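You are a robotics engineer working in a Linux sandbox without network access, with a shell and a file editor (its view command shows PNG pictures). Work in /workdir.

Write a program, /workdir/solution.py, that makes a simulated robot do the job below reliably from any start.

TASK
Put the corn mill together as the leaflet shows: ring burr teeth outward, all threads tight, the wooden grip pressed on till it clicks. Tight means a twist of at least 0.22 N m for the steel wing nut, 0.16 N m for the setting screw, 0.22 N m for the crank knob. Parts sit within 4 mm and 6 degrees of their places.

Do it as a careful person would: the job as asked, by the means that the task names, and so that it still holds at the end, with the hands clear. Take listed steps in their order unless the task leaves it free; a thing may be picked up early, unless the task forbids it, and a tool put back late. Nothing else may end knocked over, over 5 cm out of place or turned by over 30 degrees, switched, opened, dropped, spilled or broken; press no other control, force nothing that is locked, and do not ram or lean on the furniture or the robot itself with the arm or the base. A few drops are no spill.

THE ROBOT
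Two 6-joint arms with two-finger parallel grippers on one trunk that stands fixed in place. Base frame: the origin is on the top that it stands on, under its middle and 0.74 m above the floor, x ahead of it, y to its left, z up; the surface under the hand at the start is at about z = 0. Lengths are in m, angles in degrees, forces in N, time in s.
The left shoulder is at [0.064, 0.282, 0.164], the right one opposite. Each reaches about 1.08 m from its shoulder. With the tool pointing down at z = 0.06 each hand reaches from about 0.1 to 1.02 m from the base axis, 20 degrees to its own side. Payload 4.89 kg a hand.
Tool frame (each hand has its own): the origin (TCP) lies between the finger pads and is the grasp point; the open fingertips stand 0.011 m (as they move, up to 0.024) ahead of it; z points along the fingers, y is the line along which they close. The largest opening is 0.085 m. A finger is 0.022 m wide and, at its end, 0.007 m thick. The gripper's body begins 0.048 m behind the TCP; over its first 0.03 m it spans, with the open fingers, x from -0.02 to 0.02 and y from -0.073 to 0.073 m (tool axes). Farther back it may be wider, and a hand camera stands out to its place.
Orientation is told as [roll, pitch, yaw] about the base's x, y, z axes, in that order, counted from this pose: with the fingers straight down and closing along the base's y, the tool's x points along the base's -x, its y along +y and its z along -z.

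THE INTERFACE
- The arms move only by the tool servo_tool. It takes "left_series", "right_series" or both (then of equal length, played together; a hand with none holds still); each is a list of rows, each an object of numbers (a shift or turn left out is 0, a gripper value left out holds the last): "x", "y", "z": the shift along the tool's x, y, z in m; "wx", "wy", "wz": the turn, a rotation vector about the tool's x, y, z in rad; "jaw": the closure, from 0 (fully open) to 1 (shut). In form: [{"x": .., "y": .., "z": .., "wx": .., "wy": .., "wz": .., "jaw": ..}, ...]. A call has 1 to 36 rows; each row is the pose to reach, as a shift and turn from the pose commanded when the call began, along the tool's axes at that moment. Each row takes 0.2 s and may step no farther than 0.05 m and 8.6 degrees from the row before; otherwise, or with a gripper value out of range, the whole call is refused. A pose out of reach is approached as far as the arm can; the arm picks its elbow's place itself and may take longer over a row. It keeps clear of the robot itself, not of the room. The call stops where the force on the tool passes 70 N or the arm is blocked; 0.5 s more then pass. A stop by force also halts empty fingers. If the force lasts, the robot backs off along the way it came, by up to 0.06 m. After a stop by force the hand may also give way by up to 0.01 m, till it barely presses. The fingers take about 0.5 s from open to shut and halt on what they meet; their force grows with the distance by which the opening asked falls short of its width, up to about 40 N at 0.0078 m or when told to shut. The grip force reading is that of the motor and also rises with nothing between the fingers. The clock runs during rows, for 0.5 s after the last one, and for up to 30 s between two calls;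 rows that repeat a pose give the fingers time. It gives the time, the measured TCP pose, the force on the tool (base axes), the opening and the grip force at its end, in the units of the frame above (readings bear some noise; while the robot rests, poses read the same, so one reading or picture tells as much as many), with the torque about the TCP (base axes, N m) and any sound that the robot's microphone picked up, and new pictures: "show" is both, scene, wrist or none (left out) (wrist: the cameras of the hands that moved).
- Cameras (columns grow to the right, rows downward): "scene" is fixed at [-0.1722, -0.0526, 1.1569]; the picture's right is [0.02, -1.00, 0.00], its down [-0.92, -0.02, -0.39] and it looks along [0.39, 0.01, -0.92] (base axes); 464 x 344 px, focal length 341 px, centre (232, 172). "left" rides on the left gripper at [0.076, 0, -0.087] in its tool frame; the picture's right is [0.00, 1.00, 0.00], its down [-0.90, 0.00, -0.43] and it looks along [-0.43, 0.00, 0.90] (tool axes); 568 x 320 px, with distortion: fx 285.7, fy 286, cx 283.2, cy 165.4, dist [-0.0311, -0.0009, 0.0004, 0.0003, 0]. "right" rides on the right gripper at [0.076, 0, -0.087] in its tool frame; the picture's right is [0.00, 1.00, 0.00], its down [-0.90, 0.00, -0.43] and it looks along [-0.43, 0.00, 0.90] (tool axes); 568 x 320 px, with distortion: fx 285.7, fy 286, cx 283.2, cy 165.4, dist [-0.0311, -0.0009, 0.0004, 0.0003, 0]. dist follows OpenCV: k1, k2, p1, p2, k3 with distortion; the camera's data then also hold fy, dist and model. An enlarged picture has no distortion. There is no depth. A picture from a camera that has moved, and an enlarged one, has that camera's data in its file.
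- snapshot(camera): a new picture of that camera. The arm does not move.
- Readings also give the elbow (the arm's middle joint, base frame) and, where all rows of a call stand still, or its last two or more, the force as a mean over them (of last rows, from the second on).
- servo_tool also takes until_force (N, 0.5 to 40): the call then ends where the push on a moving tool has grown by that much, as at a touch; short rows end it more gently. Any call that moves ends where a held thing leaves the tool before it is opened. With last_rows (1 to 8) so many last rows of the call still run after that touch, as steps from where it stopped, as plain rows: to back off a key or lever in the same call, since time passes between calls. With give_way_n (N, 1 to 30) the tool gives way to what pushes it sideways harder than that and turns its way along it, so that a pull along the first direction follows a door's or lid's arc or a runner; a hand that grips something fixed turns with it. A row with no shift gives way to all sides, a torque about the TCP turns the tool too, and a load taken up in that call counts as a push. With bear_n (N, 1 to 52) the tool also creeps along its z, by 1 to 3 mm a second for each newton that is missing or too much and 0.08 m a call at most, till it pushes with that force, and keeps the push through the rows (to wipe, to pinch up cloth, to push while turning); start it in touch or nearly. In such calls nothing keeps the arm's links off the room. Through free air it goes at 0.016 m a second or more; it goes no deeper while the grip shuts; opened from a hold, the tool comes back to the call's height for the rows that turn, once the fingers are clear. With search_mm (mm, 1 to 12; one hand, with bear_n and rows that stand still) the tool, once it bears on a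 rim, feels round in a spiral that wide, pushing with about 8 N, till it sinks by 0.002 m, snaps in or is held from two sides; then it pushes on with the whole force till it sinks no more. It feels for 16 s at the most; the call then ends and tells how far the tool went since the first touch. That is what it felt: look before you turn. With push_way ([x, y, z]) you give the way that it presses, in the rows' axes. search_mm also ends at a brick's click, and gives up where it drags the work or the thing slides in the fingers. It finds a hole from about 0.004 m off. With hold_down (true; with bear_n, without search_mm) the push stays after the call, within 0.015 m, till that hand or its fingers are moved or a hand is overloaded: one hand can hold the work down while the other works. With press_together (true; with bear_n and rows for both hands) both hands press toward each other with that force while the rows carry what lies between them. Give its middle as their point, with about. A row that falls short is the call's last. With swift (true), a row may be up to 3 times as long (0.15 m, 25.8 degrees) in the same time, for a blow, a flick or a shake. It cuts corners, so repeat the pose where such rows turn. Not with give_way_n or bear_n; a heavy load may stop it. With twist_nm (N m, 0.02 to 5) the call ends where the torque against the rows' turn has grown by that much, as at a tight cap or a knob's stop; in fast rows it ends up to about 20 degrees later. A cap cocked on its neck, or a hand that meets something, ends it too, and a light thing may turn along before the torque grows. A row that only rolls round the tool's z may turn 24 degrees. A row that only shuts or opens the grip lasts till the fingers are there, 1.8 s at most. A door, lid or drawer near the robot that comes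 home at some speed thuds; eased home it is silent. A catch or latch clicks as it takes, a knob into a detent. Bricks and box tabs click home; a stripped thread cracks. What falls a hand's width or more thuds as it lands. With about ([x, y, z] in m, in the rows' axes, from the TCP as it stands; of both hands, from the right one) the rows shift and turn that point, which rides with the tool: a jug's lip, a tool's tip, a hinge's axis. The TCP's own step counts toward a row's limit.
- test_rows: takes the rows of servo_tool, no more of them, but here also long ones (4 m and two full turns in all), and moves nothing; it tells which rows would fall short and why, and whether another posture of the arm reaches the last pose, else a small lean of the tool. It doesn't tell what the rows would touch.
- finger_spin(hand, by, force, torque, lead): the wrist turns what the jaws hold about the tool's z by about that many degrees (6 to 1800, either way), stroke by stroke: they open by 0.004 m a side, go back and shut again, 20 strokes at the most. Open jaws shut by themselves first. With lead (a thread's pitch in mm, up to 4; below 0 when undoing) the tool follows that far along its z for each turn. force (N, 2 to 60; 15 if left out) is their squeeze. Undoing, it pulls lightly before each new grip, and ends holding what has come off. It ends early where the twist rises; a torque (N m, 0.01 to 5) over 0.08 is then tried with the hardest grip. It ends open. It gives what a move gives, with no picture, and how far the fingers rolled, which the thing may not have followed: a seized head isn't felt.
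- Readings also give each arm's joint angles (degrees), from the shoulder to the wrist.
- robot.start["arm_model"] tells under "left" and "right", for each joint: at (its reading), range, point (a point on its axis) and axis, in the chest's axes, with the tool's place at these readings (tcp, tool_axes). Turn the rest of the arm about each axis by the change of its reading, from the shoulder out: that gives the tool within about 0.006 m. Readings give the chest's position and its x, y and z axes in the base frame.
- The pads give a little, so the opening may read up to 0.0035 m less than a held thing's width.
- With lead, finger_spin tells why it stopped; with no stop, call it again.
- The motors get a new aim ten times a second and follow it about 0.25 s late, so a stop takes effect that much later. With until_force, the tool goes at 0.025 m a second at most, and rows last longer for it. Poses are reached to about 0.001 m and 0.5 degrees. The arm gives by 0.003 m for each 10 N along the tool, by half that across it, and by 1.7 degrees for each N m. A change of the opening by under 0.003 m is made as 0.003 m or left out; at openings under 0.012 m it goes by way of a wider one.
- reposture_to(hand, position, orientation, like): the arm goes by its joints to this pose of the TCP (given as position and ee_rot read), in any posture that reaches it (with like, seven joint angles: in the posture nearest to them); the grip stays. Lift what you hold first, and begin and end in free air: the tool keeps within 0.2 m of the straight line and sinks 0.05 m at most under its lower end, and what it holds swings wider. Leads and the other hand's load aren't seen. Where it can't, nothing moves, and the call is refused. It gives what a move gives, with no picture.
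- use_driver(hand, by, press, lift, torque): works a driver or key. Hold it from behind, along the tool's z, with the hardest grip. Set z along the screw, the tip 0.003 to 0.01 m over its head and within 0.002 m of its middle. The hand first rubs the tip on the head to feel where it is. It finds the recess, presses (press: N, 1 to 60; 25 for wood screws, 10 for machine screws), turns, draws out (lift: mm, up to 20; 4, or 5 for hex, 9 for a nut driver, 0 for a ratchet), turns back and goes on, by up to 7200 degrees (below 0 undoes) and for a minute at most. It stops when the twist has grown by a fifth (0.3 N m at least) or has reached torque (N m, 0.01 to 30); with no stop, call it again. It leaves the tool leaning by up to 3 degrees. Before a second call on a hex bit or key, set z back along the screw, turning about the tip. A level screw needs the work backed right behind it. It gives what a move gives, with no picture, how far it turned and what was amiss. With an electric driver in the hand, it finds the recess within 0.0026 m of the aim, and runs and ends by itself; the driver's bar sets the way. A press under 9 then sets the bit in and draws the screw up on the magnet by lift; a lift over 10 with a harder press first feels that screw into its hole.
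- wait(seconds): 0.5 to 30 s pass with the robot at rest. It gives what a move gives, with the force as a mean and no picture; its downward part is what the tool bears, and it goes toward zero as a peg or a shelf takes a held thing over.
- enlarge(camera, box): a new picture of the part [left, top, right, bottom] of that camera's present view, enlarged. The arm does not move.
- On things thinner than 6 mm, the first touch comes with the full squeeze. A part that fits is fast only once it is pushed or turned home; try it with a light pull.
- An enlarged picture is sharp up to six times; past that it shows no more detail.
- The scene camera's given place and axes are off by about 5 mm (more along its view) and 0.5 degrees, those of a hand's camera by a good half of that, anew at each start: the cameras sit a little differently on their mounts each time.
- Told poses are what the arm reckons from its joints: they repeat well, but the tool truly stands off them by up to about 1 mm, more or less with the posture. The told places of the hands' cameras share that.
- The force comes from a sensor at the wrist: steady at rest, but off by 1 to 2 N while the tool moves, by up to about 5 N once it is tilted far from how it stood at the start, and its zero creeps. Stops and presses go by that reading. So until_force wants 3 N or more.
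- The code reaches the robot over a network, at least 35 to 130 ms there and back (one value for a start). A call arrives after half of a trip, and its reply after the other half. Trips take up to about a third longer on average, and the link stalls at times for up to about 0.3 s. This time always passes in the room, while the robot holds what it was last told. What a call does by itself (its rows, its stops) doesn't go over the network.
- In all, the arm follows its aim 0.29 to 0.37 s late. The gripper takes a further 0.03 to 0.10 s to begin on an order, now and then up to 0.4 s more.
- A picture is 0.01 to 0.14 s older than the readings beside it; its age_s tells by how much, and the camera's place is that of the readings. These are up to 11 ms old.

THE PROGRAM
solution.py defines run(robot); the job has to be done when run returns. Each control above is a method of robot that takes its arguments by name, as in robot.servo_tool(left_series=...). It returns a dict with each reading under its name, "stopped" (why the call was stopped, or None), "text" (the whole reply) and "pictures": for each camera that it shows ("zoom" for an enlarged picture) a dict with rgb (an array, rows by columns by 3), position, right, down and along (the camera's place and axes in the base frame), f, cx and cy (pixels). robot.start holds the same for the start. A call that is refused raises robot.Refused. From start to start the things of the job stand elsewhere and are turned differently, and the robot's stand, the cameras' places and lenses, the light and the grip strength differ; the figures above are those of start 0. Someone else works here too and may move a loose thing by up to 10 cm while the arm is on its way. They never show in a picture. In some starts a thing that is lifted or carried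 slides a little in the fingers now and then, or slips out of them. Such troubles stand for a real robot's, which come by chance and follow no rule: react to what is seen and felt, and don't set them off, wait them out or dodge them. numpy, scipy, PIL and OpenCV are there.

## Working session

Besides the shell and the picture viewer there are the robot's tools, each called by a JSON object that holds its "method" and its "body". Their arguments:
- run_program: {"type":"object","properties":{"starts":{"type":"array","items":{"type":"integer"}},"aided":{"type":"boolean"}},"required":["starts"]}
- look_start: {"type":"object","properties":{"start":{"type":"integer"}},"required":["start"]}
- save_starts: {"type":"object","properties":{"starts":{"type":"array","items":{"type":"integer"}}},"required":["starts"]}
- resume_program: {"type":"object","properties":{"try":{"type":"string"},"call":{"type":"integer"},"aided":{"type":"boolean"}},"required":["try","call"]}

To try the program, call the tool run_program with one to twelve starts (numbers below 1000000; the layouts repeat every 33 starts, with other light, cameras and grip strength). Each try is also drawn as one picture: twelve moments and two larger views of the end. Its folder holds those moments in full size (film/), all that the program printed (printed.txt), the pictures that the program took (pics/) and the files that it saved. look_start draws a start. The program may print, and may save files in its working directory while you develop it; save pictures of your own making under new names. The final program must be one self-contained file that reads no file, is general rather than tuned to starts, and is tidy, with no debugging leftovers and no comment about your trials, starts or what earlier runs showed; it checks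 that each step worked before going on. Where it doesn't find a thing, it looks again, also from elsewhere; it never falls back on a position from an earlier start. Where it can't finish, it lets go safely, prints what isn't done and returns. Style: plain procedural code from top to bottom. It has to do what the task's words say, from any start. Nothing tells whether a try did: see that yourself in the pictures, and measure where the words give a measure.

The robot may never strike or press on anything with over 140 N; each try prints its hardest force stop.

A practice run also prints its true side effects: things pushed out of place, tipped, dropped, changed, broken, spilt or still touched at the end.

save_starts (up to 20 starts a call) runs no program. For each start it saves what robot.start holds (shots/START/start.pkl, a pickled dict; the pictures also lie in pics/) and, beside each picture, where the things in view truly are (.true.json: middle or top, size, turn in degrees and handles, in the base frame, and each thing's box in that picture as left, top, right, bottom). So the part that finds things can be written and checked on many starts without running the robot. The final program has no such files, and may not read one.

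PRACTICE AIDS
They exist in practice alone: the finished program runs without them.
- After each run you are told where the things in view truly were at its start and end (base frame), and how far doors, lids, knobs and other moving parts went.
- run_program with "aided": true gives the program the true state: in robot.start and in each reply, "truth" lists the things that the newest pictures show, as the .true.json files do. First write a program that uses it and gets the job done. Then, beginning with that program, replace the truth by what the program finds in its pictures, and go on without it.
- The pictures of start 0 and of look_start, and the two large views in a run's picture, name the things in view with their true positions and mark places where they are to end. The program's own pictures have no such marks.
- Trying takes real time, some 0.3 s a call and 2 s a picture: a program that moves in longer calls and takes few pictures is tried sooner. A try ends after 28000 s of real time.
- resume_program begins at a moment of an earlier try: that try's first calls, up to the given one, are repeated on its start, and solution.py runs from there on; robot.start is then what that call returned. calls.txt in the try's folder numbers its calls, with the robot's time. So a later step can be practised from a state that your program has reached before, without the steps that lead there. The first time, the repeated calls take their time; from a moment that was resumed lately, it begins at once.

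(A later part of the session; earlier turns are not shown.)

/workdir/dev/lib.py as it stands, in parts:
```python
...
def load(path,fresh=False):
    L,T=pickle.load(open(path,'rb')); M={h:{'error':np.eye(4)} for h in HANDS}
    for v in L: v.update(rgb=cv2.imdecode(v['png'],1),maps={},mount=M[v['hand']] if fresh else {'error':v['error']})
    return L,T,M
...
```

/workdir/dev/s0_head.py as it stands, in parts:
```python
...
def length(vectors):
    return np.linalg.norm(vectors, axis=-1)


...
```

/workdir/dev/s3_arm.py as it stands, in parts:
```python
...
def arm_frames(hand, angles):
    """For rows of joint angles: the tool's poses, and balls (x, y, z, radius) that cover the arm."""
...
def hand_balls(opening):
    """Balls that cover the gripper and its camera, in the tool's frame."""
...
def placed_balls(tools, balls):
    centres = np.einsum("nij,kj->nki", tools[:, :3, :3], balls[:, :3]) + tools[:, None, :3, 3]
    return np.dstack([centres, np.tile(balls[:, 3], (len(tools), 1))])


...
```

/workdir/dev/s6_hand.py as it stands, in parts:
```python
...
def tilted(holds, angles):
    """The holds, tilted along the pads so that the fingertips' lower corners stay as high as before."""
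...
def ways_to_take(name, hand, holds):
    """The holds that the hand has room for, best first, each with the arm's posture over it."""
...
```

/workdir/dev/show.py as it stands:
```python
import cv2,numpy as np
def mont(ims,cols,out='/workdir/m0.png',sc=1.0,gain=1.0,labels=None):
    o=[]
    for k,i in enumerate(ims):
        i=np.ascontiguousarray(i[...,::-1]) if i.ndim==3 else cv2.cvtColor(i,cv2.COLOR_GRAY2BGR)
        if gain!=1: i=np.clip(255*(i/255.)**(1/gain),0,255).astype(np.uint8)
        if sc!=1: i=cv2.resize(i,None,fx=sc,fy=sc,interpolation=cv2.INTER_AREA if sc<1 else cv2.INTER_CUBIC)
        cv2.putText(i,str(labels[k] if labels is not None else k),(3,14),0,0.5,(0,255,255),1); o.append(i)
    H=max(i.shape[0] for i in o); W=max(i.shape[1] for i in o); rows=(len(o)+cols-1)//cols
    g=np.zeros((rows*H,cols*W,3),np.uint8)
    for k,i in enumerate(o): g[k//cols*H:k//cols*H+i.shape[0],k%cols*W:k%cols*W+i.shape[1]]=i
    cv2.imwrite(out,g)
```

```bash
cd /workdir/dev && cat s6_hand.py s7_steps.py lib.py
```

```text
# ---------------------------------------------------------------- taking things and putting them down

def grasp(width, tips, z_axis, x_axis, spare=20):
    """A hold across width (mm), with the middle of the fingertips at tips (mm) in the part's frame."""
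    pose = frame(np.multiply(tips, MM), z_axis, x_axis) @ shift(z=-fingertip(width * MM))
    return {"pose": pose, "width": width * MM, "opening": (width + spare) * MM}


def turned(holds, angles):
    """The holds, turned about the part's z."""
    return [{**hold, "pose": turn(Z, angle) @ hold["pose"]} for hold in holds for angle in angles]


def either_way(holds):
    """The holds with the camera on either side."""
    return [{**hold, "pose": hold["pose"] @ turn(Z, angle)} for hold in holds for angle in (0, 180)]


def tilted(holds, angles):
    """The holds, tilted along the pads so that the fingertips' lower corners stay as high as before."""
    found = []
    for hold in holds:
        for angle in angles:
            corner = shift(x=-np.sign(angle) * 11 * MM, z=fingertip(hold["width"]))
            inward = shift(x=np.clip(angle / 45, -1, 1) * 11 * MM)
            found.append({**hold, "pose": hold["pose"] @ inward @ corner @ turn(Y, angle) @ inverse(corner)})
    return found


ALL_ROUND = range(0, 360, 30)
# how each part is held when it is put on
HOLDS = {
    "ring": turned(either_way([grasp(21, (0, 35.2, 4.0), -Z, X, 16)]), ALL_ROUND),
    "auger": turned([grasp(40, (-15, 0, 50), -X, Z)], [8.8]),
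    "hub": turned([grasp(30, (0, 0, 9.2), -Z, X)], ALL_ROUND),
    "yoke": either_way([grasp(28, (0, 0, 1.5), -Z, Y)]),
    "nut": either_way([grasp(34.4, (0, 0, 4), -Z, Y, 16)]),
    "screw": either_way([grasp(40, (0, 0, 5), -Z, Y, 16)]),
    "crank": [grasp(15, (-30, 0, 1.5), -Z, X)],
    "knob": turned([grasp(35.5, (0, 0, 4), -Z, X, 18)], range(0, 360, 60)),
    "grip": tilted([grasp(29, (-12, 0, 42), -X, Z)], (-20, -35)) + tilted([grasp(29, (-12, 0, 42), -X, -Z)], [55]),
    "hopper": turned(either_way([grasp(3.8, (0, 58, 78.5), -Z, X)]), ALL_ROUND),
}
LYING_SCREW = (tilted([grasp(40, (0, 7, 14), Y, -Z, 16)], (15, 30, 45))
               + tilted([grasp(40, (0, 7, 14), Y, Z, 16)], [40]))
# how else a part may be held to be moved about
SPARE_HOLDS = {
    "auger": turned([grasp(40, (-12, 0, 45), -X, Z)], (-11, 29)),
    "yoke": [grasp(28, (0, aside, 1.5), -Z, Y) for aside in (-25, 25)],
    "nut": [grasp(14, (0, 0, 1.5), -Z, X, 14)],
    "screw": [grasp(40, (0, 7, 14), Y, Z, 16), grasp(7.5, (0, 7, -13), Y, Z, 14)],
    "crank": [grasp(15, (-50, 0, 1.5), -Z, X)],
    "grip": [grasp(29, (-12, 0, 36), -X, Z)],
}


def ways_to_take(name, hand, holds):
    """The holds that the hand has room for, best first, each with the arm's posture over it."""
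    found = []
    for hold in holds:
        pose = state["things"][name] @ hold["pose"]
        for angles in postures(hand, pose):
            above = [each for each in postures(hand, shift(z=0.06) @ pose) if np.abs(each - angles).max() < 30]
            if above:
                room = clearance(hand, between(angles, above[0]), hold["opening"], ignore=(name, *HANDS), floor=-0.02).min()
                if room > 2 * MM:
                    found.append((effort_to(hand, angles) + 250 * (angles[5] < 0) - 8000 * min(room, 0.018), hold, above[0]))
    return [way[1:] for way in sorted(found, key=lambda way: way[0])]


def middle_of(name, pose):
    points = apply(pose, outline_of(name))
    middle = (points.min(0) + points.max(0)) / 2
    return middle, length(points - middle).max()


def picture_of(hand, name, pose, spare=0.015):
    middle, radius = middle_of(name, pose)
    return picture(hand, middle, radius + spare)


def look_for(name):
    """Looks over the table till it finds a thing, first where it was last."""
    last = state["last seen"].get(name, np.array([0.3, 0, 0])) * [1, 1, 0]
    hands = HANDS if last[1] > 0 else HANDS[::-1]
    views = []
    for hand in hands:
        park(other(hand))
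        set_jaws(hand, WIDE_OPEN)
        over = np.clip(last - 0.04 * X, (0.2, -0.3, 0.42), (0.45, 0.3, 0.42))
        views += views_from(hand, [(over, -X)], last, 0.16)
        for index in range(3):
            if views and note(name, views, 0.3):
                return
            views.append(look_out(hand, index))
    if not note(name, views):
        raise Trouble(f"the {name} is nowhere to be seen")


def forget(name, pose):
    state["last seen"][name] = pose[:3, 3]
    state["things"].pop(name, None)


def look_closely(name, hand):
    """Fits a thing on the table to a picture from close by; tells whether it is there."""
    pose, kind = state["things"][name], kind_of(name)
    view = picture_of(hand, name, pose)
    starts = [pose] + [pose @ shift(z=71.1 * MM) @ turn(X, 180)] * (kind == "grip")
    play = play_on_table(pose, 5, 8 if PERIOD[kind] or kind == "grip" else 0, 0.2, 0.3)
    pose, share = max((fit([view], shape_of(name), start, play, others_than(name), 4.0) for start in starts),
                      key=lambda match: match[1])
    log('close', name, mm(inverse(state["things"][name]) @ pose), round(share, 2), joints(hand))
    state["things"][name] = pose
    if share < 0.45:
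        forget(name, pose)
    return name in state["things"]


def take(name, hand, holds):
    """Picks a thing up from the table by the best of these holds."""
    for _ in range(6):
        if state["held"][hand]:
            return
        if name not in state["things"]:
            look_for(name)
        park(other(hand))
        before = state["things"][name]
        ways = ways_to_take(name, hand, holds)
        if not ways:
            move_aside(name)
            continue
        hold, posture = ways[0]
        set_jaws(hand, WIDE_OPEN)
        travel(hand, posture)
        if not look_closely(name, hand) or gap(before, state["things"][name])[0] > 8 * MM:
            continue
        goal = state["things"][name] @ hold["pose"]
        set_jaws(hand, hold["opening"])
        settle(hand, shift(z=0.035) @ goal, -Z)
        if probe(hand, goal, 6, 0.02) < 2 * MM:
            set_jaws(hand, 0)
            log('closed', opening_of(hand), mm(inverse(goal) @ tool_pose(hand)), reading(hand, 'force'))
        if abs(opening_of(hand) - hold["width"]) < 3 * MM:
            state["held"][hand] = (name, inverse(hold["pose"]))
            forget(name, goal)
        else:
            set_jaws(hand, hold["opening"])
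        glide(hand, shift(z=0.05) @ goal, 20)
    raise Trouble(f"the {name} can't be picked up")


def load_pose(hand):
    return tool_pose(hand) @ state["held"][hand][1]


def loads():
    return [(shape_of(state["held"][hand][0]), load_pose(hand)) for hand in HANDS if state["held"][hand]]


def on_mill(pose):
    return state["things"]["mill"] @ pose


def mill_view(hand, target, radius):
    """A picture whose camera's place is set right by the mill that it shows."""
    view, mill = picture(hand, target, radius), state["things"]["mill"]
    seen, share = fit([view], SHAPES["mill"], mill, [1, 1, 1, 0.1, 0.1, 0.1], placed(state["fitted"]) + loads(), 2.5)
    log('  anchor', hand, mm(inverse(mill) @ seen), round(share, 2))
    if share > 0.4:
        view["told"] = mill @ inverse(seen) @ view["told"]
    return view


def see_load(hand, views):
    """Fits the pose of what the hand holds to new pictures."""
    name, in_hand = state["held"][hand]
    axes = in_hand[:3, :3] ** 2
    play = np.r_[[3, 1.5, 3] @ axes, [4, 8, 3] @ axes]
    play[5] *= PERIOD[kind_of(name)] > 90
    pose, share = fit(views, shape_of(name), load_pose(hand), play, others_than(name), 4.0)
    state["held"][hand] = (name, inverse(tool_pose(hand)) @ pose)
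    log('load', name, mm(inverse(in_hand) @ state["held"][hand][1]), round(share, 2), 'at', mm(inverse(on_mill(np.eye(4))) @ pose))
    truth_in_mill(kind_of(name))
    return share


def watch_from(hand, target, offsets):
    """Puts the hand's camera at one of these offsets from target (in the mill's frame)."""
    mill = state["things"]["mill"]
    go_to(hand, *[sighting_pose(apply(mill, np.add(target, offset)), apply(mill, target), up)
                  for offset in offsets for up in (side_of(hand) * Y + Z, Z, -X)], margin=0.02)


def both_views(target, radius):
    return [mill_view(hand, apply(state["things"]["mill"], target), radius) for hand in HANDS]


def tool_for(hand, pose):
    """The tool's pose that has its load at pose."""
    return pose @ inverse(state["held"][hand][1])


def let_go(hand, opening):
    name, in_hand = state["held"][hand]
    state["things"][name] = tool_pose(hand) @ in_hand
    state["held"][hand] = None
    set_jaws(hand, opening)


def set_down(hand, pose, opening):
    """Lowers the load onto the table at pose and lets go."""
    goal = tool_for(hand, pose)
    go_to(hand, shift(z=0.035) @ goal)
    probe(hand, shift(z=-3 * MM) @ goal, 6, 0.015)
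    let_go(hand, opening)
    glide(hand, shift(z=0.05) @ goal)


def free_places(name):
    """Places on the table for a thing, the best first."""
    mill, kind = state["things"]["mill"], kind_of(name)
    side = 1 if kind in ("crank", "knob", "grip", "hopper") else -1
    places = np.array([(x, side * y, 0) for x in np.arange(0.16, 0.57, 0.02) for y in np.arange(-0.1, 0.5, 0.02)])
    radius = middle_of(name, np.eye(4))[1]
    balls = np.stack([np.column_stack([places + height * Z, np.full(len(places), radius)])
                      for height in (0.01, 0.12)], 1)
    room = np.min([room_around(balls, [name]), length(places[:, :2]) - radius - 0.1,
                   0.55 - radius - np.abs(places[:, 1] - mill[1, 3]),
                   *[length(places[:, :2] - arm_base(hand)[:2]) - radius - 0.2 for hand in HANDS]], 0)
    off_axis = np.abs(apply(inverse(mill), places)[:, 1]) - radius
    if side > 0:
        room = np.minimum(room, off_axis - (0.08 if kind == "hopper" else 0.0))
    return places[np.argsort(0.05 * length(places - (0.35, side * 0.2, 0)) - room)][:25]


def put_aside(hand, resting):
    """Puts the load down in the open, resting as in the pose resting, turned as is handy."""
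    name = state["held"][hand][0]
    opening = opening_of(hand) + 14 * MM
    resting = shift(*-middle_of(name, resting)[0][:2]) @ resting
    if abs(resting[2, 2]) < 0.5:
        resting = turn(Z, (90 if name == "grip" else -90) - heading(resting[:3, 2])) @ resting
    for place in free_places(name):
        for yaw in (0, 45, -45, 90, -90, 135, -135, 180):
            pose = shift(*place) @ turn(Z, yaw) @ resting
            if any(angles[5] > 20 for angles in has_room(hand, shift(z=0.03) @ tool_for(hand, pose), 0.02)):
                return set_down(hand, pose, opening)
    raise Trouble(f"there is no room for the {name}")


def move_aside(name):
    """Moves a thing into the open, by whichever hand and hold can get at it."""
    kind, pose = kind_of(name), state["things"][name]
    upright = [hold for hold in HOLDS[kind] + either_way(SPARE_HOLDS.get(kind, []))
               if (pose @ hold["pose"])[2, 2] < -0.9]
    for angles in ([0], (-20, 20), (-35, 35), (-50, 50)):
        for hand in HANDS if pose[1, 3] > 0 else HANDS[::-1]:
            holds = tilted(upright, angles)
            if ways_to_take(name, hand, holds):
                log('aside', name, hand, angles)
                take(name, hand, holds)
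                return put_aside(hand, pose)
    raise Trouble(f"neither hand can get at the {name}")


# ---------------------------------------------------------------- the steps

SOCKET = [box(-9, 9, -9, 9, 0, 0, hollow=True)]
FACING = {"right": turn(X, 180), "left": np.eye(4)}


def in_mill(pose):
    return inverse(state["things"]["mill"]) @ pose


def face_mill(hand):
    place = on_mill(shift(z=0.16 if hand == "right" else -0.22) @ FACING[hand])
    target = on_mill(shift(z=0.02 if hand == "right" else -0.1))[:3, 3]
    views = []
    for roll in (-90, 90, 0):
        go_to(hand, place @ turn(Z, roll))
        views.append(picture(hand, target, 0.1))
    calibrate(hand, views)


def height_over(hand, seat):
    return (inverse(seat) @ load_pose(hand))[2, 3]


def push_to(hand, seat, height, force, speed=0.008):
    probe(hand, tool_for(hand, seat @ shift(z=height)), force, speed)
    log('push', mm(inverse(seat) @ load_pose(hand)), np.round(reading(hand, 'force') @ seat[:3, :3], 1), np.round(reading(hand, 'moment') @ seat[:3, :3], 2))
    return height_over(hand, seat)


def insert(hand, seat, home, force=8, spacing=0.7 * MM, speed=0.008):
    """Pushes the load down the seat's z till it stops below home; where it sticks, tries a little aside."""
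    rings = [(0, 0)] + [(ring, angle) for ring in (1, 2, 3) for angle in range(0, 360, 60)]
    deepest, aside, tried = np.inf, np.eye(4), 0
    while tried < len(rings):
        height = push_to(hand, seat @ aside, home - 5 * MM, force, speed)
        if height < home:
            return
        if height < deepest - 1.5 * MM:
            deepest, seat, tried = height, seat @ aside, 0
        ring, angle = rings[tried]
        aside, tried = shift(*apply(turn(Z, angle + 30 * ring), ring * spacing * X)), tried + 1
        probe(hand, tool_for(hand, seat @ aside @ shift(z=height + 2 * MM)), 2 * force)
    raise Trouble(f"the {state['held'][hand][0]} does not go on")


def leave(hand, opening, back):
    name = state["held"][hand][0]
    let_go(hand, opening)
    glide(hand, aim(hand) @ shift(z=-back))
    state["fitted"].append(name)


def see_part(name, views, play, reach=3.0):
    pose, share = fit(views, shape_of(name), state["things"][name], play, others_than(name) + loads(), reach)
    state["things"][name] = pose
    log('see', name, mm(in_mill(pose)), round(share, 2)); truth_in_mill(kind_of(name))
    return share


def fit_ring():
    take("ring", "right", HOLDS["ring"])
    seat = on_mill(shift(x=-0.5 * MM) @ turn(Z, -heading(inverse(state["held"]["right"][1])[:3, 3])))
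    go_to("right", tool_for("right", seat @ shift(z=0.09)))
    watch_from("left", (0, 0, 0.03), [(0.25, 0, -0.06)])
    settle("right", tool_for("right", seat @ shift(z=0.025)))
    see_load("right", both_views((0, 0, 0.02), 0.07))
    glide("right", tool_for("right", seat @ shift(z=0.014)))
    insert("right", seat, 7.5 * MM, 4, MM, 0.005)
    leave("right", 0.034, 0.015)
    home = frame(seat[:3, 3], -seat[:3, 2], aim("right")[:3, 0]) @ shift(z=-fingertip(0.065))
    glide("right", home @ shift(z=-0.03))
    set_jaws("right", 0.065)
    probe("right", home @ shift(z=-0.005), 6, 0.008)
    glide("right", home @ shift(z=-0.09))
    state["things"]["ring"] = on_mill(shift(x=-1.5 * MM))


def fit_auger():
    take("auger", "right", HOLDS["auger"])
    seat = on_mill(turn(Z, -8.8))
    go_to("right", tool_for("right", seat @ shift(z=0.095)))
    watch_from("left", (0, 0, 0.06), [(0.12, 0.2, -0.08), (0.12, -0.2, -0.08)])
    see_load("right", both_views((0, 0, 0.09), 0.08))
    glide("right", tool_for("right", seat @ shift(z=0.02)))
    see_load("right", both_views((0, 0, 0.06), 0.08))
    insert("right", seat, -24 * MM, 10, MM, 0.012)
    probe("right", shift(z=-0.003) @ aim("right"), 4)
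    let_go("right", 0.055)
    glide("right", shift(z=0.09) @ aim("right"))
    go_to("right", on_mill(shift(z=0.15) @ FACING["right"]))
    if see_part("auger", both_views((0, 0, 0.06), 0.07), [3, 2, 3, 3, 5, 15], 5.0) < 0.4:
        raise Trouble("auger")
    hold, pose = grasp(13.6, (0, 0, 102), -Z, X, 18), state["things"].pop("auger")
    goal = frame(apply(pose, (0, 0, 0.102)), -seat[:3, 2], pose[:3, 0]) @ shift(z=-fingertip(0.0136))
    set_jaws("right", hold["opening"])
    glide("right", goal @ shift(z=-0.026))
    probe("right", goal, 4, 0.012)
    set_jaws("right", 0); log(opening_of('right'), reading('right', 'force'))
    state["held"]["right"] = ("auger", inverse(hold["pose"]))
    seat = on_mill(np.eye(4))
    glide("right", tool_for("right", seat @ shift(z=in_mill(pose)[2, 3])), 15)
    insert("right", seat, -88 * MM, 12, MM, 0.012)
    leave("right", 0.03, 0.08)
    watch_from("left", (0, 0, 0.06), [(0.2, 0, -0.12)])
    set_jaws("right", WIDE_OPEN)
    see_part("auger", both_views((0, 0, 0.02), 0.06), [1, 1, 2, 1, 1, 10])


def fit_hub():
    take("hub", "right", HOLDS["hub"])
    seat = on_mill(turn(Z, -heading(inverse(state["held"]["right"][1])[:3, 0])))
    go_to("right", tool_for("right", seat @ shift(z=0.1)))
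    watch_from("left", (0, 0, 0.06), [(0.2, 0, -0.12)])
    see_load("right", both_views((0, 0, 0.08), 0.07))
    pose = load_pose("right")
    view = picture("left", pose[:3, 3], 0.03)
    square, share = max((fit([view], SOCKET, pose @ turn(Z, angle), [1, 1, 0.1, 0, 0, 10], reach=2.0)
                         for angle in range(0, 90, 15)), key=lambda match: match[1])
    roll = wrap(heading(in_mill(square)[:3, 0]), 90)
    pose = pose @ turn(Z, roll - heading(in_mill(pose)[:3, 0])); log('socket', roll, share)
    state["held"]["right"] = ("hub", inverse(tool_pose("right")) @ pose)
    end = state["things"]["auger"] @ shift(z=0.121)
    seat = frame(end[:3, 3], seat[:3, 2], end[:3, 0])
    glide("right", tool_for("right", seat @ shift(z=0.07)))
    settle("right", tool_for("right", seat @ shift(z=0.008)))
    see_load("right", both_views((0, 0, 0.04), 0.07))
    insert("right", seat, -0.012); push_to("right", seat, -0.03, 10)
    leave("right", 0.045, 0.07)
    see_part("hub", both_views((0, 0, 0.02), 0.07), [2, 2, 2, 3, 3, 0])


def fit_yoke():
    take("yoke", "right", HOLDS["yoke"])
    seat = on_mill(shift(z=50.4 * MM))
    seat = min((seat, seat @ turn(Z, 180)), key=lambda each: tool_for("right", each)[0, 0])
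    go_to("right", tool_for("right", seat @ shift(z=0.06)))
    watch_from("left", (0, 0, 0.08), [(0.2, 0, -0.12)])
    settle("right", tool_for("right", seat @ shift(z=0.034)))
    see_load("right", both_views((0, 0, 0.07), 0.06))
    settle("right", tool_for("right", seat @ shift(z=0.029)))
    see_load("right", both_views((0, 0, 0.07), 0.06))
    insert("right", seat, 2 * MM)
    leave("right", 0.042, 0.05)
    see_part("yoke", both_views((0, 0, 0.05), 0.06), [1, 1, 2, 2, 3, 1])


def screw_on(hand, seat, mouth, torque, opening):
    name, in_hand = state["held"][hand]
    roll = heading(in_mill(tool_for(hand, seat))[:3, 0])
    seat = seat @ turn(Z, 90 - roll * side_of(hand))
    go_to(hand, tool_for(hand, seat @ shift(z=mouth + 0.03)))
    target = in_mill(seat @ shift(z=mouth))[:3, 3]
    watch_from(other(hand), target, [(0.2, 0, -0.1 * side_of(hand))])
    settle(hand, tool_for(hand, seat @ shift(z=mouth + 0.006))); log(joints(hand))
    see_load(hand, both_views(target, 0.05))
    settle(hand, tool_for(hand, seat @ shift(z=mouth + 0.003)))
    push_to(hand, seat, mouth - 0.008, 4, 0.004)
    spy(other(hand), on_mill(shift(*target))[:3, 3], 0.03, kind_of(name))
    def rep(tag): log(tag, mm(inverse(seat) @ load_pose(hand)), np.round(reading(hand, 'force') @ seat[:3, :3], 1), np.round(reading(hand, 'moment') @ seat[:3, :3], 2), opening_of(hand))
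    for stroke in range(4):
        start = aim(hand)
        reply = servo(hand, [start @ turn(Z, angle) for angle in np.arange(15, 181, 15.0).clip(max=179.9)], bear_n=4, twist_nm=torque); rep('turned')
        spy(other(hand), on_mill(shift(*target))[:3, 3], 0.03, kind_of(name))
        here = aim(hand)
        short = probe(hand, here @ shift(z=-0.005), 8, 0.004); rep('pulled')
        if short < MM: raise Trouble('no thread')
        servo(hand, [here]); set_jaws(hand, opening)
        servo(hand, [here @ turn(Z, -angle) for angle in np.arange(20, 181, 20.0).clip(max=179.9)]); set_jaws(hand, 0); rep('again')
    raise Trouble('end')


def fit_nut(index):
    take(f"nut {index + 1}", "right", HOLDS["nut"])
    screw_on("right", on_mill(STUDS[index] @ shift(z=57.9 * MM)), 18.1 * MM, 0.3, 0.046)


def stand_screw():
    take("screw", "right", LYING_SCREW)
    seat = state["things"]["block"] @ shift(z=36 * MM)
    go_to("right", *[tool_for("right", seat @ shift(z=0.05) @ turn(Z, yaw)) for yaw in ALL_ROUND], margin=0.012)
    view = picture("right", seat[:3, 3] + 0.025 * Z, 0.06)
    see_part("block", [view], play_on_table(seat, 4, 4, 0.2, 0.2))
    see_load("right", [view])
    seat = frame(apply(state["things"]["block"], 36 * MM * Z), Z, load_pose("right")[:3, 0])
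    settle("right", tool_for("right", seat @ shift(z=0.032)), -Z)
    insert("right", seat, 8 * MM, 4, MM)
    let_go("right", 0.054)
    glide("right", shift(z=0.05) @ aim("right"))
    state["things"]["screw"] = seat


def persist(step, *arguments):
    for attempt in range(3):
        try:
            return step(*arguments)
        except Trouble as trouble:
            log('TROUBLE', trouble)
            if 'left the tool' not in str(trouble): raise
            for hand in HANDS:
                if state["held"][hand]:
                    forget(state["held"][hand][0], load_pose(hand)); state["held"][hand] = None
"""dev: loads the source pieces into one namespace"""
import glob,os,pickle
for _f in sorted(glob.glob('/workdir/dev/s[0-9]*_*.py')): exec(compile(open(_f).read(),_f,'exec'),globals())
from show import mont
np.set_printoptions(precision=4,suppress=True,linewidth=200)
def old_views(name):
    M={h:{'error':np.eye(4)} for h in HANDS}; out=[]
    for v in pickle.load(open(f'/workdir/data/{name}.pkl','rb')):
        T=frame(v['position'],v['along'],v['right']); tool=shift(*v['tool'][0]); tool[:3,:3]=v['tool'][1]
        out.append(dict(rgb=v['rgb'],told=T,f=v['f'],centre=np.array([v['cx'],v['cy']])-0.5,mount=M[v['hand']],maps={},fingers=[],tag=v['tag'],hand=v['hand'],tool=tool,truth=v['truth']))
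    return out,M
def overlay(view,things,others=(),sc=1,gain=1.3):
    im=np.clip(255*(view['rgb']/255.)**(1/gain),0,255).astype(np.uint8)
    im=cv2.resize(im,None,fx=sc,fy=sc,interpolation=cv2.INTER_CUBIC)
    for k,(shape,pose) in enumerate(things):
        _,px,_=visible_edges(view,shape,pose,list(others)+[t for j,t in enumerate(things) if j!=k])
        for u in (px+0.5)*sc-0.5:
            x,y=int(round(u[0])),int(round(u[1])); im[y:y+1+(sc>1),x:x+1+(sc>1)]=(0,0,255) if k%2==0 else (255,0,255)
    return im
def geofit(views,make,g,pose,play,mounts=(),fixed=(),others=(),widths=(2,1.5,1,0.7,0.5,0.4,0.3,0.3),prior=2.0):
    g=dict(g); names=[n for n in g if n not in fixed]
    play=np.r_[play,[3,3,3,.4,.4,.4]*len(mounts)]
    stiff=np.r_[(np.maximum(play,1e-4)*np.resize([MM]*3+[np.pi/180]*3,len(play)))**-2,np.ones(len(names))/prior**2]
    for width in widths:
        terms=[]
        for v in views:
            eye=camera_pose(v)[:3,3]; ps=pixel_size(v,pose[:3,3]); sp=2.5*ps; le=apply(inverse(pose),eye); shape=make(**g)
            P,D=edge_points(shape,le,sp); W=apply(pose,P); px=project(v,W)
            keep=in_picture(v,px)&~hidden(W,eye,[(shape,pose),*others,*v['fingers']])
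            if keep.sum()<3: continue
            al=unit(project(v,apply(pose,P+1e-4*D))-px); nr=(al[:,::-1]*[1,-1])[keep]; px=px[keep]
            sl=[project(v,apply(n,P[keep])) for n in small_motions(pose)]
            for m in mounts: sl+=[project(v,W[keep],n) if m is v['mount'] else px for n in small_motions(camera_pose(v))]
            for n in names:
                for e in (1e-5,-1e-5):
                    P2,_=edge_points(make(**{**g,n:g[n]+e}),le,sp)
                    if len(P2)==len(P) and np.abs(P2-P).max()<1e-6: break
                else: P2=P
                sl.append(px+(project(v,apply(pose,P2[keep]))-px)*np.sign(e))
            J=((np.array(sl)-px)*nr).sum(2).T/1e-5; spread=max(width*MM/ps,0.8)
            terms.append((J,spread,*edge_candidates(v,px,nr,2*spread)))
        step=np.zeros(len(stiff))
        for _ in range(8):
            A=np.diag(stiff); b=0*stiff; res=[]
            for J,spread,off,w in terms:
                w=w*np.exp(-0.5*((off-(J@step)[:,None])/spread)**2); tot=w.sum(1); tg=(w*off).sum(1)/(tot+1e-9); tr=tot/(tot+.15)/(2*spread)**2
                A+=J.T@(J*tr[:,None]); b+=J.T@(tr*tg); res.append(round(float((tot/(tot+.15)*1.15).mean()),2))
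            step=np.linalg.solve(A,b)
        pose=pose@from_steps(step[:6])
        for i,m in enumerate(mounts): m['error']=m['error']@from_steps(step[6+6*i:12+6*i])
        for n,d in zip(names,step[len(play):]): g[n]+=d
    print({n:round(float(x),2) for n,x in g.items()}); print('found',res,'at',pose[:3,3],'x',pose[:3,0],'z',pose[:3,2])
    for m in mounts: s=to_steps(m['error']); print('mount',np.round(s[:3]*1000,2),np.round(np.degrees(s[3:]),3))
    return g,pose
SHORT={'ring burr':'ring','mill auger':'auger','hub burr':'hub','mill yoke':'yoke','corn mill crank':'crank','corn hopper':'hopper','setting screw':'screw','crank knob':'knob','leaflet':'leaflet','steel wing nut':'nut','crank grip':'grip','screw block':'block'}
LOG=[]; LIVE=[]; TRUTH={}; NCALL=[0]
_picture=picture; _call=call
def call(control,**k):
    r=_call(control,**k); NCALL[0]+=1
    ex=[l for l in r['text'].split('\n') if not l.startswith(('left_','right_','chest','time_s','stops so far')) and 'joints allow' not in l and 'times; it has' not in l and 'as much as was asked' not in l]
    if ex: log('  call',NCALL[0],control,{a:b for a,b in k.items() if not a.endswith('series')},ex)
    return r
def log(*a):
    with open('log.txt','a') as f: print(f"[{NCALL[0]} {state['readings'].get('time_s',0):.0f}s]",*a,file=f)
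def picture(hand,target,radius):
    v=_picture(hand,target,radius); v['id']=NCALL[0]
    tr=state['readings'].get('truth'); v['truth']=tr
    for old in LIVE[:-20]: old['maps']={}
    for t in tr or []: TRUTH[(SHORT.get(t['name'],t['name']),tuple(t['centre']))]=t
    LIVE.append(v); LOG.append({**{k:x for k,x in v.items() if k not in('maps','mount','rgb')},'png':cv2.imencode('.png',v['rgb'])[1],'hand':hand,'error':v['mount']['error'].copy(),'things':dict(state['things']),'held':dict(state['held']),'tool':tool_pose(hand),'joints':{h:joints(h) for h in HANDS}})
    return v
def dump(path='views.pkl'):
    for a,b in zip(LOG,LIVE): a['told']=b['told']
    pickle.dump((LOG,TRUTH),open(path,'wb'))
def load(path,fresh=False):
    L,T=pickle.load(open(path,'rb')); M={h:{'error':np.eye(4)} for h in HANDS}
    for v in L: v.update(rgb=cv2.imdecode(v['png'],1),maps={},mount=M[v['hand']] if fresh else {'error':v['error']})
    return L,T,M
def mm(T):
    s=to_steps(T); return f"({s[0]*1e3:.2f} {s[1]*1e3:.2f} {s[2]*1e3:.2f} | {np.degrees(s[3]):.2f} {np.degrees(s[4]):.2f} {np.degrees(s[5]):.2f})"
MID={'auger':(0,0,27.7),'grip':(0,0,35.5),'screw':(0,0,-4),'crank':(-46.5,0,30),'ring':(0,0,4.6),'hub':(0,0,14.5),'yoke':(0,0,9.5),'nut':(0,0,9),'knob':(0,0,10),'hopper':(0,0,45),'block':(0,0,18),'leaflet':(0,0,133)}
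def check_things():
    out=[]
    for n in THINGS[1:]:
        if n not in state['things']: out.append(n+' MISSING'); continue
        k=kind_of(n); c=apply(state['things'][n],np.array(MID[k])*MM)
        e=min([length(c[:2]-t['centre'][:2])*1e3 for (kk,_),t in TRUTH.items() if kk==k],default=-1); out.append(f'{k[:3]} {e:.0f}')
    log('found',' '.join(out))
def save(tag):
    """checkpoint: resume at the logged call number"""
    call('wait',seconds=0.5)
    for m in state['mounts'].values():
        for v in m['views']: v['maps']={}
    os.makedirs('/workdir/data/ck',exist_ok=True)
    pickle.dump(({k:x for k,x in state.items() if k!='robot'},NCALL[0]),open(f"/workdir/data/ck/{tag}.pkl",'wb')); log('CHECKPOINT',tag,os.getcwd(),NCALL[0])
def restore(robot,tag):
    s,NCALL[0]=pickle.load(open(f'/workdir/data/ck/{tag}.pkl','rb')); state.update(s,robot=robot); state['readings'].update(robot.start); warnings.filterwarnings('ignore')
    log('resumed',[mm(inverse(aim(h))@tool_pose(h)) for h in HANDS])
def truth_in_mill(*kinds):
    for t in state['readings'].get('truth') or []:
        if SHORT[t['name']] in kinds: log('   truth',SHORT[t['name']],np.round(apply(inverse(state['things']['mill']),t['centre'])*1e3,1),t['yaw'],t['tilt'])
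def spy(h,target,r=0.08,*kinds):
    v=picture(h,target,r); truth_in_mill(*kinds); return v
```

View /workdir/start0/pics/000_scene.png

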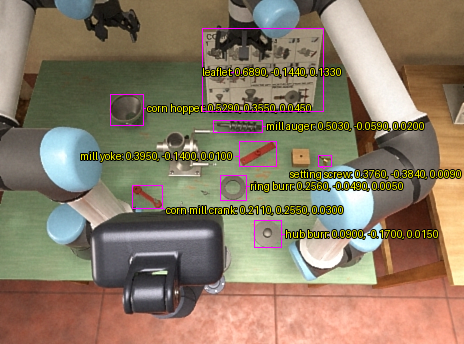

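{"method": "run_program", "body": {"starts": [1,5], "aided": true}}

```text
start 1: the program ran to its end; ended at 285 s after 116 calls; force stops 0; side effects: none; picture: runs/019_start1/film.png
truly, at the start (base frame, m): ring burr middle [0.367, -0.13, 0.005], turned 148.0 degrees; mill auger middle [0.504, -0.244, 0.02], turned 19.0 degrees; hub burr middle [0.222, -0.421, 0.015], turned -121.0 degrees; mill yoke middle [0.149, 0.024, 0.01], turned 20.0 degrees; corn mill crank middle [0.117, 0.204, 0.03], turned -123.0 degrees; corn hopper middle [0.53, 0.305, 0.045], turned 65.0 degrees; steel wing nut middle [0.553, 0.108, 0.009], turned 37.0 degrees; setting screw middle [0.252, -0.167, 0.009], turned -152.0 degrees; crank knob middle [0.375, 0.261, 0.01], turned -70.0 degrees; crank grip middle [0.353, 0.183, 0.015], turned -2.0 degrees; leaflet middle [0.681, -0.186, 0.133], turned -87.0 degrees; screw block middle [0.399, -0.408, 0.018], turned -88.0 degrees
truly, at the end (base frame, m): ring burr middle [0.365, -0.033, 0.134], turned 2.0 degrees; mill auger middle [0.362, 0.033, 0.134], turned 2.0 degrees; corn mill crank middle [0.117, 0.204, 0.03], turned -123.0 degrees; corn hopper middle [0.53, 0.305, 0.045], turned 65.0 degrees; steel wing nut middle [0.553, 0.108, 0.009], turned 37.0 degrees; setting screw middle [0.252, -0.167, 0.009], turned -152.0 degrees; crank knob middle [0.375, 0.261, 0.01], turned -70.0 degrees; crank grip middle [0.353, 0.183, 0.015], turned -2.0 degrees; screw block middle [0.399, -0.408, 0.018], turned -88.0 degrees; leaflet middle [0.681, -0.186, 0.133], turned -87.0 degrees

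start 5: the program ran to its end; ended at 278 s after 120 calls; force stops 0; side effects: none; picture: runs/019_start5/film.png
truly, at the start (base frame, m): ring burr middle [0.196, -0.111, 0.005], turned 151.0 degrees; mill auger middle [0.431, -0.22, 0.02], turned 7.0 degrees; hub burr middle [0.171, -0.299, 0.015], turned -45.0 degrees; mill yoke middle [0.338, -0.426, 0.01], turned -81.0 degrees; corn mill crank middle [0.48, 0.119, 0.03], turned 115.0 degrees; corn hopper middle [0.351, 0.276, 0.045], turned -99.0 degrees; steel wing nut middle [0.52, -0.026, 0.009], turned 179.0 degrees; setting screw middle [0.352, -0.153, 0.009], turned -89.0 degrees; crank knob middle [0.233, 0.234, 0.01], turned -47.0 degrees; crank grip middle [0.397, 0.462, 0.015], turned 87.0 degrees; leaflet middle [0.665, -0.254, 0.133], turned -89.0 degrees; screw block middle [0.346, -0.349, 0.018], turned -91.0 degrees
truly, at the end (base frame, m): ring burr middle [0.334, 0.026, 0.134], turned 179.0 degrees; mill auger middle [0.335, 0.093, 0.134], turned 180.0 degrees; hub burr middle [0.171, -0.299, 0.015], turned -45.0 degrees; mill yoke middle [0.338, -0.426, 0.01], turned -81.0 degrees; corn mill crank middle [0.48, 0.119, 0.03], turned 115.0 degrees; corn hopper middle [0.351, 0.276, 0.045], turned -99.0 degrees; steel wing nut middle [0.52, -0.026, 0.009], turned 179.0 degrees; setting screw middle [0.352, -0.153, 0.009], turned -89.0 degrees; crank knob middle [0.233, 0.234, 0.01], turned -47.0 degrees; crank grip middle [0.397, 0.462, 0.015], turned 87.0 degrees; screw block middle [0.346, -0.349, 0.018], turned -91.0 degrees; leaflet middle [0.665, -0.254, 0.133], turned -89.0 degrees
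```

```bash
cd /workdir && tail -n 25 runs/019_start1/log.txt | cut -c1-260; echo; tail -n 25 runs/019_start5/log.txt | cut -c1-260; cat dev/v.py
```

```text
[86 207s]   anchor right (1.55 -0.49 -0.56 | -0.01 -0.02 0.01) 0.67
[86 207s] load auger (-0.02 0.33 -0.20 | 0.17 -0.37 0.00) 0.6 at (-0.58 0.76 93.88 | 0.27 -0.08 -8.71)
[86 207s]    truth auger [ -0.8  -0.1 121.7] 3.0 90
[88 212s]   anchor left (0.08 -0.35 0.21 | -0.02 -0.01 -0.01) 0.78
[89 212s]   anchor right (0.03 -0.78 -0.68 | 0.01 -0.02 0.00) 0.41
[89 212s] load auger (-0.37 0.51 0.49 | 0.13 0.29 0.00) 0.62 at (-0.75 0.59 20.34 | -0.08 0.27 -8.71)
[89 212s]    truth auger [-0.8 -1.  47.7] 4.0 90
[90 217s] push (-0.70 -0.02 -24.61 | 0.35 -0.07 -0.01) [-5.9 -1.9  1.2] [ 0.01 -0.03 -0.07]
[96 233s]   anchor left (0.09 -0.47 0.21 | -0.12 -0.01 0.03) 0.83
[97 233s]   anchor right (-0.34 0.17 0.45 | -0.04 -0.04 0.01) 0.71
[97 233s] see auger (2.14 -0.99 -23.30 | -0.07 -4.51 -8.57) 0.66
[97 233s]    truth auger [-0.8 -0.7  4.7] -21.0 86
[101 242s] 0.0128 [-1.6 -0.8 -1.5]
[103 250s] push (-0.21 -0.06 -89.72 | 0.16 -0.05 -0.21) [0.4 2.6 9.8] [-0.22 -0.28 -0.02]
[108 263s]   anchor left (0.28 -0.65 -0.22 | -0.05 -0.12 0.17) 0.79
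[109 263s]   anchor right (-0.36 0.02 -0.77 | -0.02 -0.23 -0.09) 0.79
[109 263s] see auger (-0.29 0.32 -89.38 | 0.22 -0.17 -0.82) 0.71
[109 263s]    truth auger [ -0.8  -1.2 -61.4] 2.0 90
[110 269s] aside hub left [0]
[113 282s]   call 113 servo_tool {} ['left hand out of reach, approached as far as the arm can: row 32 (row 32: the arm would meet the other arm; short by 0.044 m and 3.0 degrees)']
[114 283s]   call 114 servo_tool {} ['left hand out of reach, approached as far as the arm can: row 1 (row 1: the arm would meet the other arm; short by 0.008 m and 0.0 degrees)']
[115 284s]   call 115 servo_tool {} ['left hand out of reach, approached as far as the arm can: row 1 (row 1: the arm would meet the other arm; short by 0.009 m and 0.0 degrees)']
[116 285s]   call 116 servo_tool {} ['left hand out of reach, approached as far as the arm can: row 1 (row 1: the arm would meet the other arm; short by 0.009 m and 0.0 degrees)']
[116 285s] TROUBLE the left arm falls short of its goal
[116 285s] TROUBLE the left arm falls short of its goal

[90 204s]   anchor right (0.49 -1.16 0.16 | -0.01 -0.00 0.03) 0.66
[90 204s] load auger (0.65 -0.24 -1.02 | -0.57 -0.56 0.01) 0.6 at (0.60 -0.31 94.33 | -0.41 -0.48 -8.87)
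[90 204s]    truth auger [  0.4   0.1 123. ] -2.0 90
[92 209s]   anchor left (0.32 0.35 -0.34 | 0.07 -0.14 -0.02) 0.8
[93 209s]   anchor right (-0.04 -0.59 -0.98 | -0.02 -0.01 0.01) 0.42
[93 209s] load auger (-0.38 0.10 1.29 | 0.48 0.33 0.00) 0.63 at (-0.37 0.16 21.62 | 0.37 0.04 -8.87)
[93 209s]    truth auger [-0.6  0.  48.9] -1.0 90
[94 214s] push (-0.16 0.32 -24.61 | 0.01 -0.19 -0.17) [-6.9 -0.   1.5] [ 0.02 -0.06  0.19]
[100 229s]   anchor left (0.33 0.31 -0.27 | 0.07 -0.11 0.00) 0.81
[101 229s]   anchor right (-0.38 0.48 0.36 | -0.01 -0.04 0.05) 0.76
[101 229s] see auger (1.81 -0.78 -23.44 | 0.10 -4.15 -10.00) 0.7
[101 229s]    truth auger [-0.6  0.2  3.9] -22.0 86
[105 238s] 0.0127 [-2.8 -2.8 -2.5]
[107 247s] push (-0.48 0.55 -90.39 | 0.30 -0.06 -0.17) [-2.3  0.9  2. ] [ 0.18 -0.06  0.03]
[112 258s]   anchor left (0.94 0.32 -0.07 | 0.30 -0.05 0.18) 0.8
[113 258s]   anchor right (-0.56 0.58 -0.47 | 0.08 -0.25 -0.03) 0.82
[113 258s] see auger (-0.40 0.31 -89.28 | 0.10 -0.23 0.84) 0.78
[113 258s]    truth auger [ -0.6   1.  -62.1] 180.0 90
[114 263s] aside hub left [0]
[117 276s]   call 117 servo_tool {} ['left hand out of reach, approached as far as the arm can: row 27 (row 27: the arm would meet the other arm; short by 0.022 m and 2.0 degrees)']
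[118 276s]   call 118 servo_tool {} ['left hand out of reach, approached as far as the arm can: row 1 (row 1: the arm would meet the other arm; short by 0.011 m and 1.0 degrees)']
[119 277s]   call 119 servo_tool {} ['left hand out of reach, approached as far as the arm can: row 1 (row 1: the arm would meet the other arm; short by 0.011 m and 1.0 degrees)']
[120 278s]   call 120 servo_tool {} ['left hand out of reach, approached as far as the arm can: row 1 (row 1: the arm would meet the other arm; short by 0.011 m and 1.0 degrees)']
[120 278s] TROUBLE the left arm falls short of its goal
[120 278s] TROUBLE the left arm falls short of its goal
"""v.py run ids... : montage with overlays"""
from lib import *
import sys
a=[x for x in sys.argv[2:] if not x.startswith('--')]; o={x[2]:x[3:] for x in sys.argv if x.startswith('--')}
L,T,M=load(glob.glob(f'/workdir/runs/{sys.argv[1]}*/views.pkl')[0]); print([v['id'] for v in L])
sel=[v for v in L if str(v['id']) in a] if a and not a[0].startswith('-') else L[int(a[0]) if a else 0:]
ims=[]
for v in sel:
    th=[(shape_of(n),p) for n,p in v['things'].items()]+[(shape_of(x[0]),v['fingers'][HANDS.index(h)][1]@x[1]) for h,x in v['held'].items() if x]
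    ims.append(overlay(v,th if 'o' in o else [],sc=1))
mont(ims,int(o.get('c',3)),sc=float(o.get('s',0.85)),labels=[v['id'] for v in sel])
```

View /workdir/runs/019_start1/film.png

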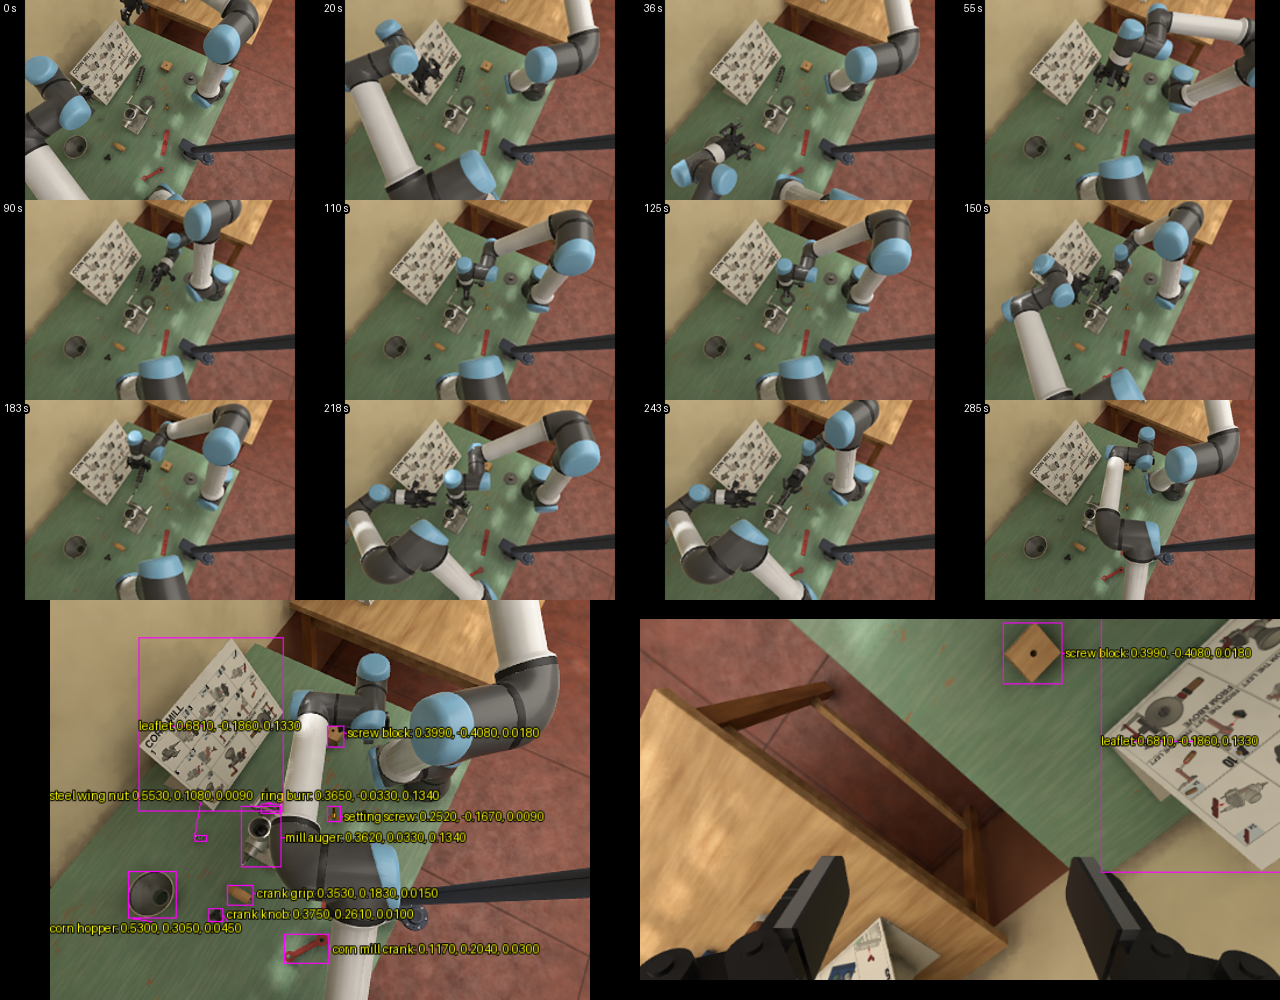

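```bash
cd /workdir && tail -n 6 runs/019_start1/calls.txt | cut -c1-300; cat dev/t_ways.py; ls runs/019_start1/film
```

```text
111 273.1 s servo_tool
112 274.5 s servo_tool
113 281.7 s servo_tool
114 282.7 s servo_tool
115 283.8 s servo_tool
116 284.8 s servo_tool
from lib import *
import time
for s in [*range(10),43,45,*range(47,53)]:
    state.update(things=pickle.load(open(f'/workdir/data/survey/{s}.things','rb')),held=dict.fromkeys(HANDS),readings={f'{h}_{k}':x for h in HANDS for k,x in (('joint angles',[-45,-20,0,85,65,90,0]),('grip_width',.085))})
    out=[]; t0=time.time()
    for n in ('screw','ring','auger','hub','yoke','nut 1','nut 2','crank','knob','grip','hopper'):
        if n not in state['things']: continue
        k=kind_of(n); h='left' if k in('crank','knob','grip','hopper') else 'right'; P=state['things'][n]
        if not ways_to_take(n,h,LYING_SCREW if k=='screw' else HOLDS[k]):
            up=[g for g in HOLDS[k]+either_way(SPARE_HOLDS.get(k,[])) if (P@g['pose'])[2,2]<-0.9]
            r=next(((hh[0],a[-1]) for a in ([0],(-20,20),(-35,35),(-50,50)) for hh in (HANDS if P[1,3]>0 else HANDS[::-1]) if ways_to_take(n,hh,tilted(up,a))),'NONE')
            out.append(f'{n}{np.round(P[:2,3]*1e3)} {r}')
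        del state['things'][n]
    print(s,f'{time.time()-t0:.0f}s',*out)
00_0s.png
01_20s.png
02_36s.png
03_55s.png
04_90s.png
05_110s.png
06_125s.png
07_150s.png
08_183s.png
09_218s.png
10_243s.png
11_285s.png
```

```bash
cd /workdir/dev && cat > t.py <<'E'
from lib import *
for r in ('019_start1','019_start5'):
    L,T,M=load(f'/workdir/runs/{r}/views.pkl'); v=L[-1]
    state.update(things=v['things'],held=dict.fromkeys(HANDS),readings={f'{h}_{k}':x for h in HANDS for k,x in (('joint angles',v['joints'][h]),('grip_width',.085))})
    hold,post=ways_to_take('hub','left',HOLDS['hub'])[0]
    t,arm=arm_frames('left',post); end=placed_balls(t,hand_balls(.085)); far=arm_frames('right',[-45,-20,0,85,65,90,0])[1][0]
    mv=np.vstack([arm[0],end[0]])
    d=length(mv[:,None,:3]-far[None,:,:3])-mv[:,None,3]-far[None,:,3]
    print(post,d.min(),np.unravel_index(d.argmin(),d.shape),len(arm[0]))
    print(np.round(d.min(1)*1e3))
    for a in (20,35,50): print(a,[(np.round(p)) for h,p in ways_to_take('hub','right',tilted(HOLDS['hub'],(-a,a)))][:3])
E
python t.py
```

```text
[70.267  57.4716  0.     40.9611 98.1994 89.789  10.2681] -0.041338801181591084 (np.int64(26), np.int64(3)) 24
[611. 603. 590. 582. 517. 451. 386. 321. 257. 174. 198. 236. 196. 157. 121. 100.  89. 109.  40. -29.  12.  78.  62.  43.  26.  22. -41.   8.  25.  23.  21.  51.  52.  51.  43.  46.  48.  47.  42.
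  42.  43.  44.  41.  36.  49.  42.  88.  84.  77.  67.  82.  78.  73.  66.  76.  73.  69.  65.]
20 [array([-45.,   5.,   0., 135., -60., -95., -14.]), array([ -33.,    6.,    0.,  133.,  -59., -101.,  -32.]), array([ -24.,    4.,    0.,  133.,  -55., -106.,  -52.])]
35 [array([-26., -18.,   0., 143.,  92., 105., -22.]), array([-13., -20.,   0., 145.,  97., 113., -37.]), array([-42., -20.,   0., 143.,  88.,  97., -10.])]
50 [array([-40.,  -5.,   0., 137.,  82.,  98.,  -6.]), array([-22.,  -3.,   0., 136.,  85., 107., -15.]), array([ -7.,  -5.,   0., 139.,  90., 117., -26.])]
[ 70.71    37.796    0.      77.1315 114.9847  89.9914  10.7113] -0.07132570757455402 (np.int64(28), np.int64(3)) 24
[611. 603. 591. 584. 529. 469. 408. 348. 292. 223. 242. 275. 242. 211. 184. 150. 119. 107.  41.  -5. -35. -24. -46. -61. -54. -64.   3. -22. -71. -36. -48.  21.  15.   6.  -7.  21.  16.   8.  -7.
  23.  17.   8.  -6. -54. -10. -28.  31.  26.  19.  11.  32.  27.  20.  11.  33.  28.  21.  11.]
20 [array([  9.,   6.,   0., 133., -60., -97., -20.]), array([  19.,    6.,    0.,  132.,  -57., -103.,  -39.]), array([  27.,    2.,    0.,  134.,  -53., -108.,  -61.])]
35 [array([ 13., -18.,   0., 142.,  90., 100., -14.]), array([ 28., -18.,   0., 143.,  94., 108., -28.]), array([ 40., -22.,   0., 147., 101., 116., -45.])]
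50 [array([ -3.,  -8.,   0., 139.,  82.,  92.,  -2.]), array([ 16.,  -3.,   0., 136.,  83., 101.,  -9.]), array([ 32.,  -3.,   0., 136.,  87., 111., -19.])]
```

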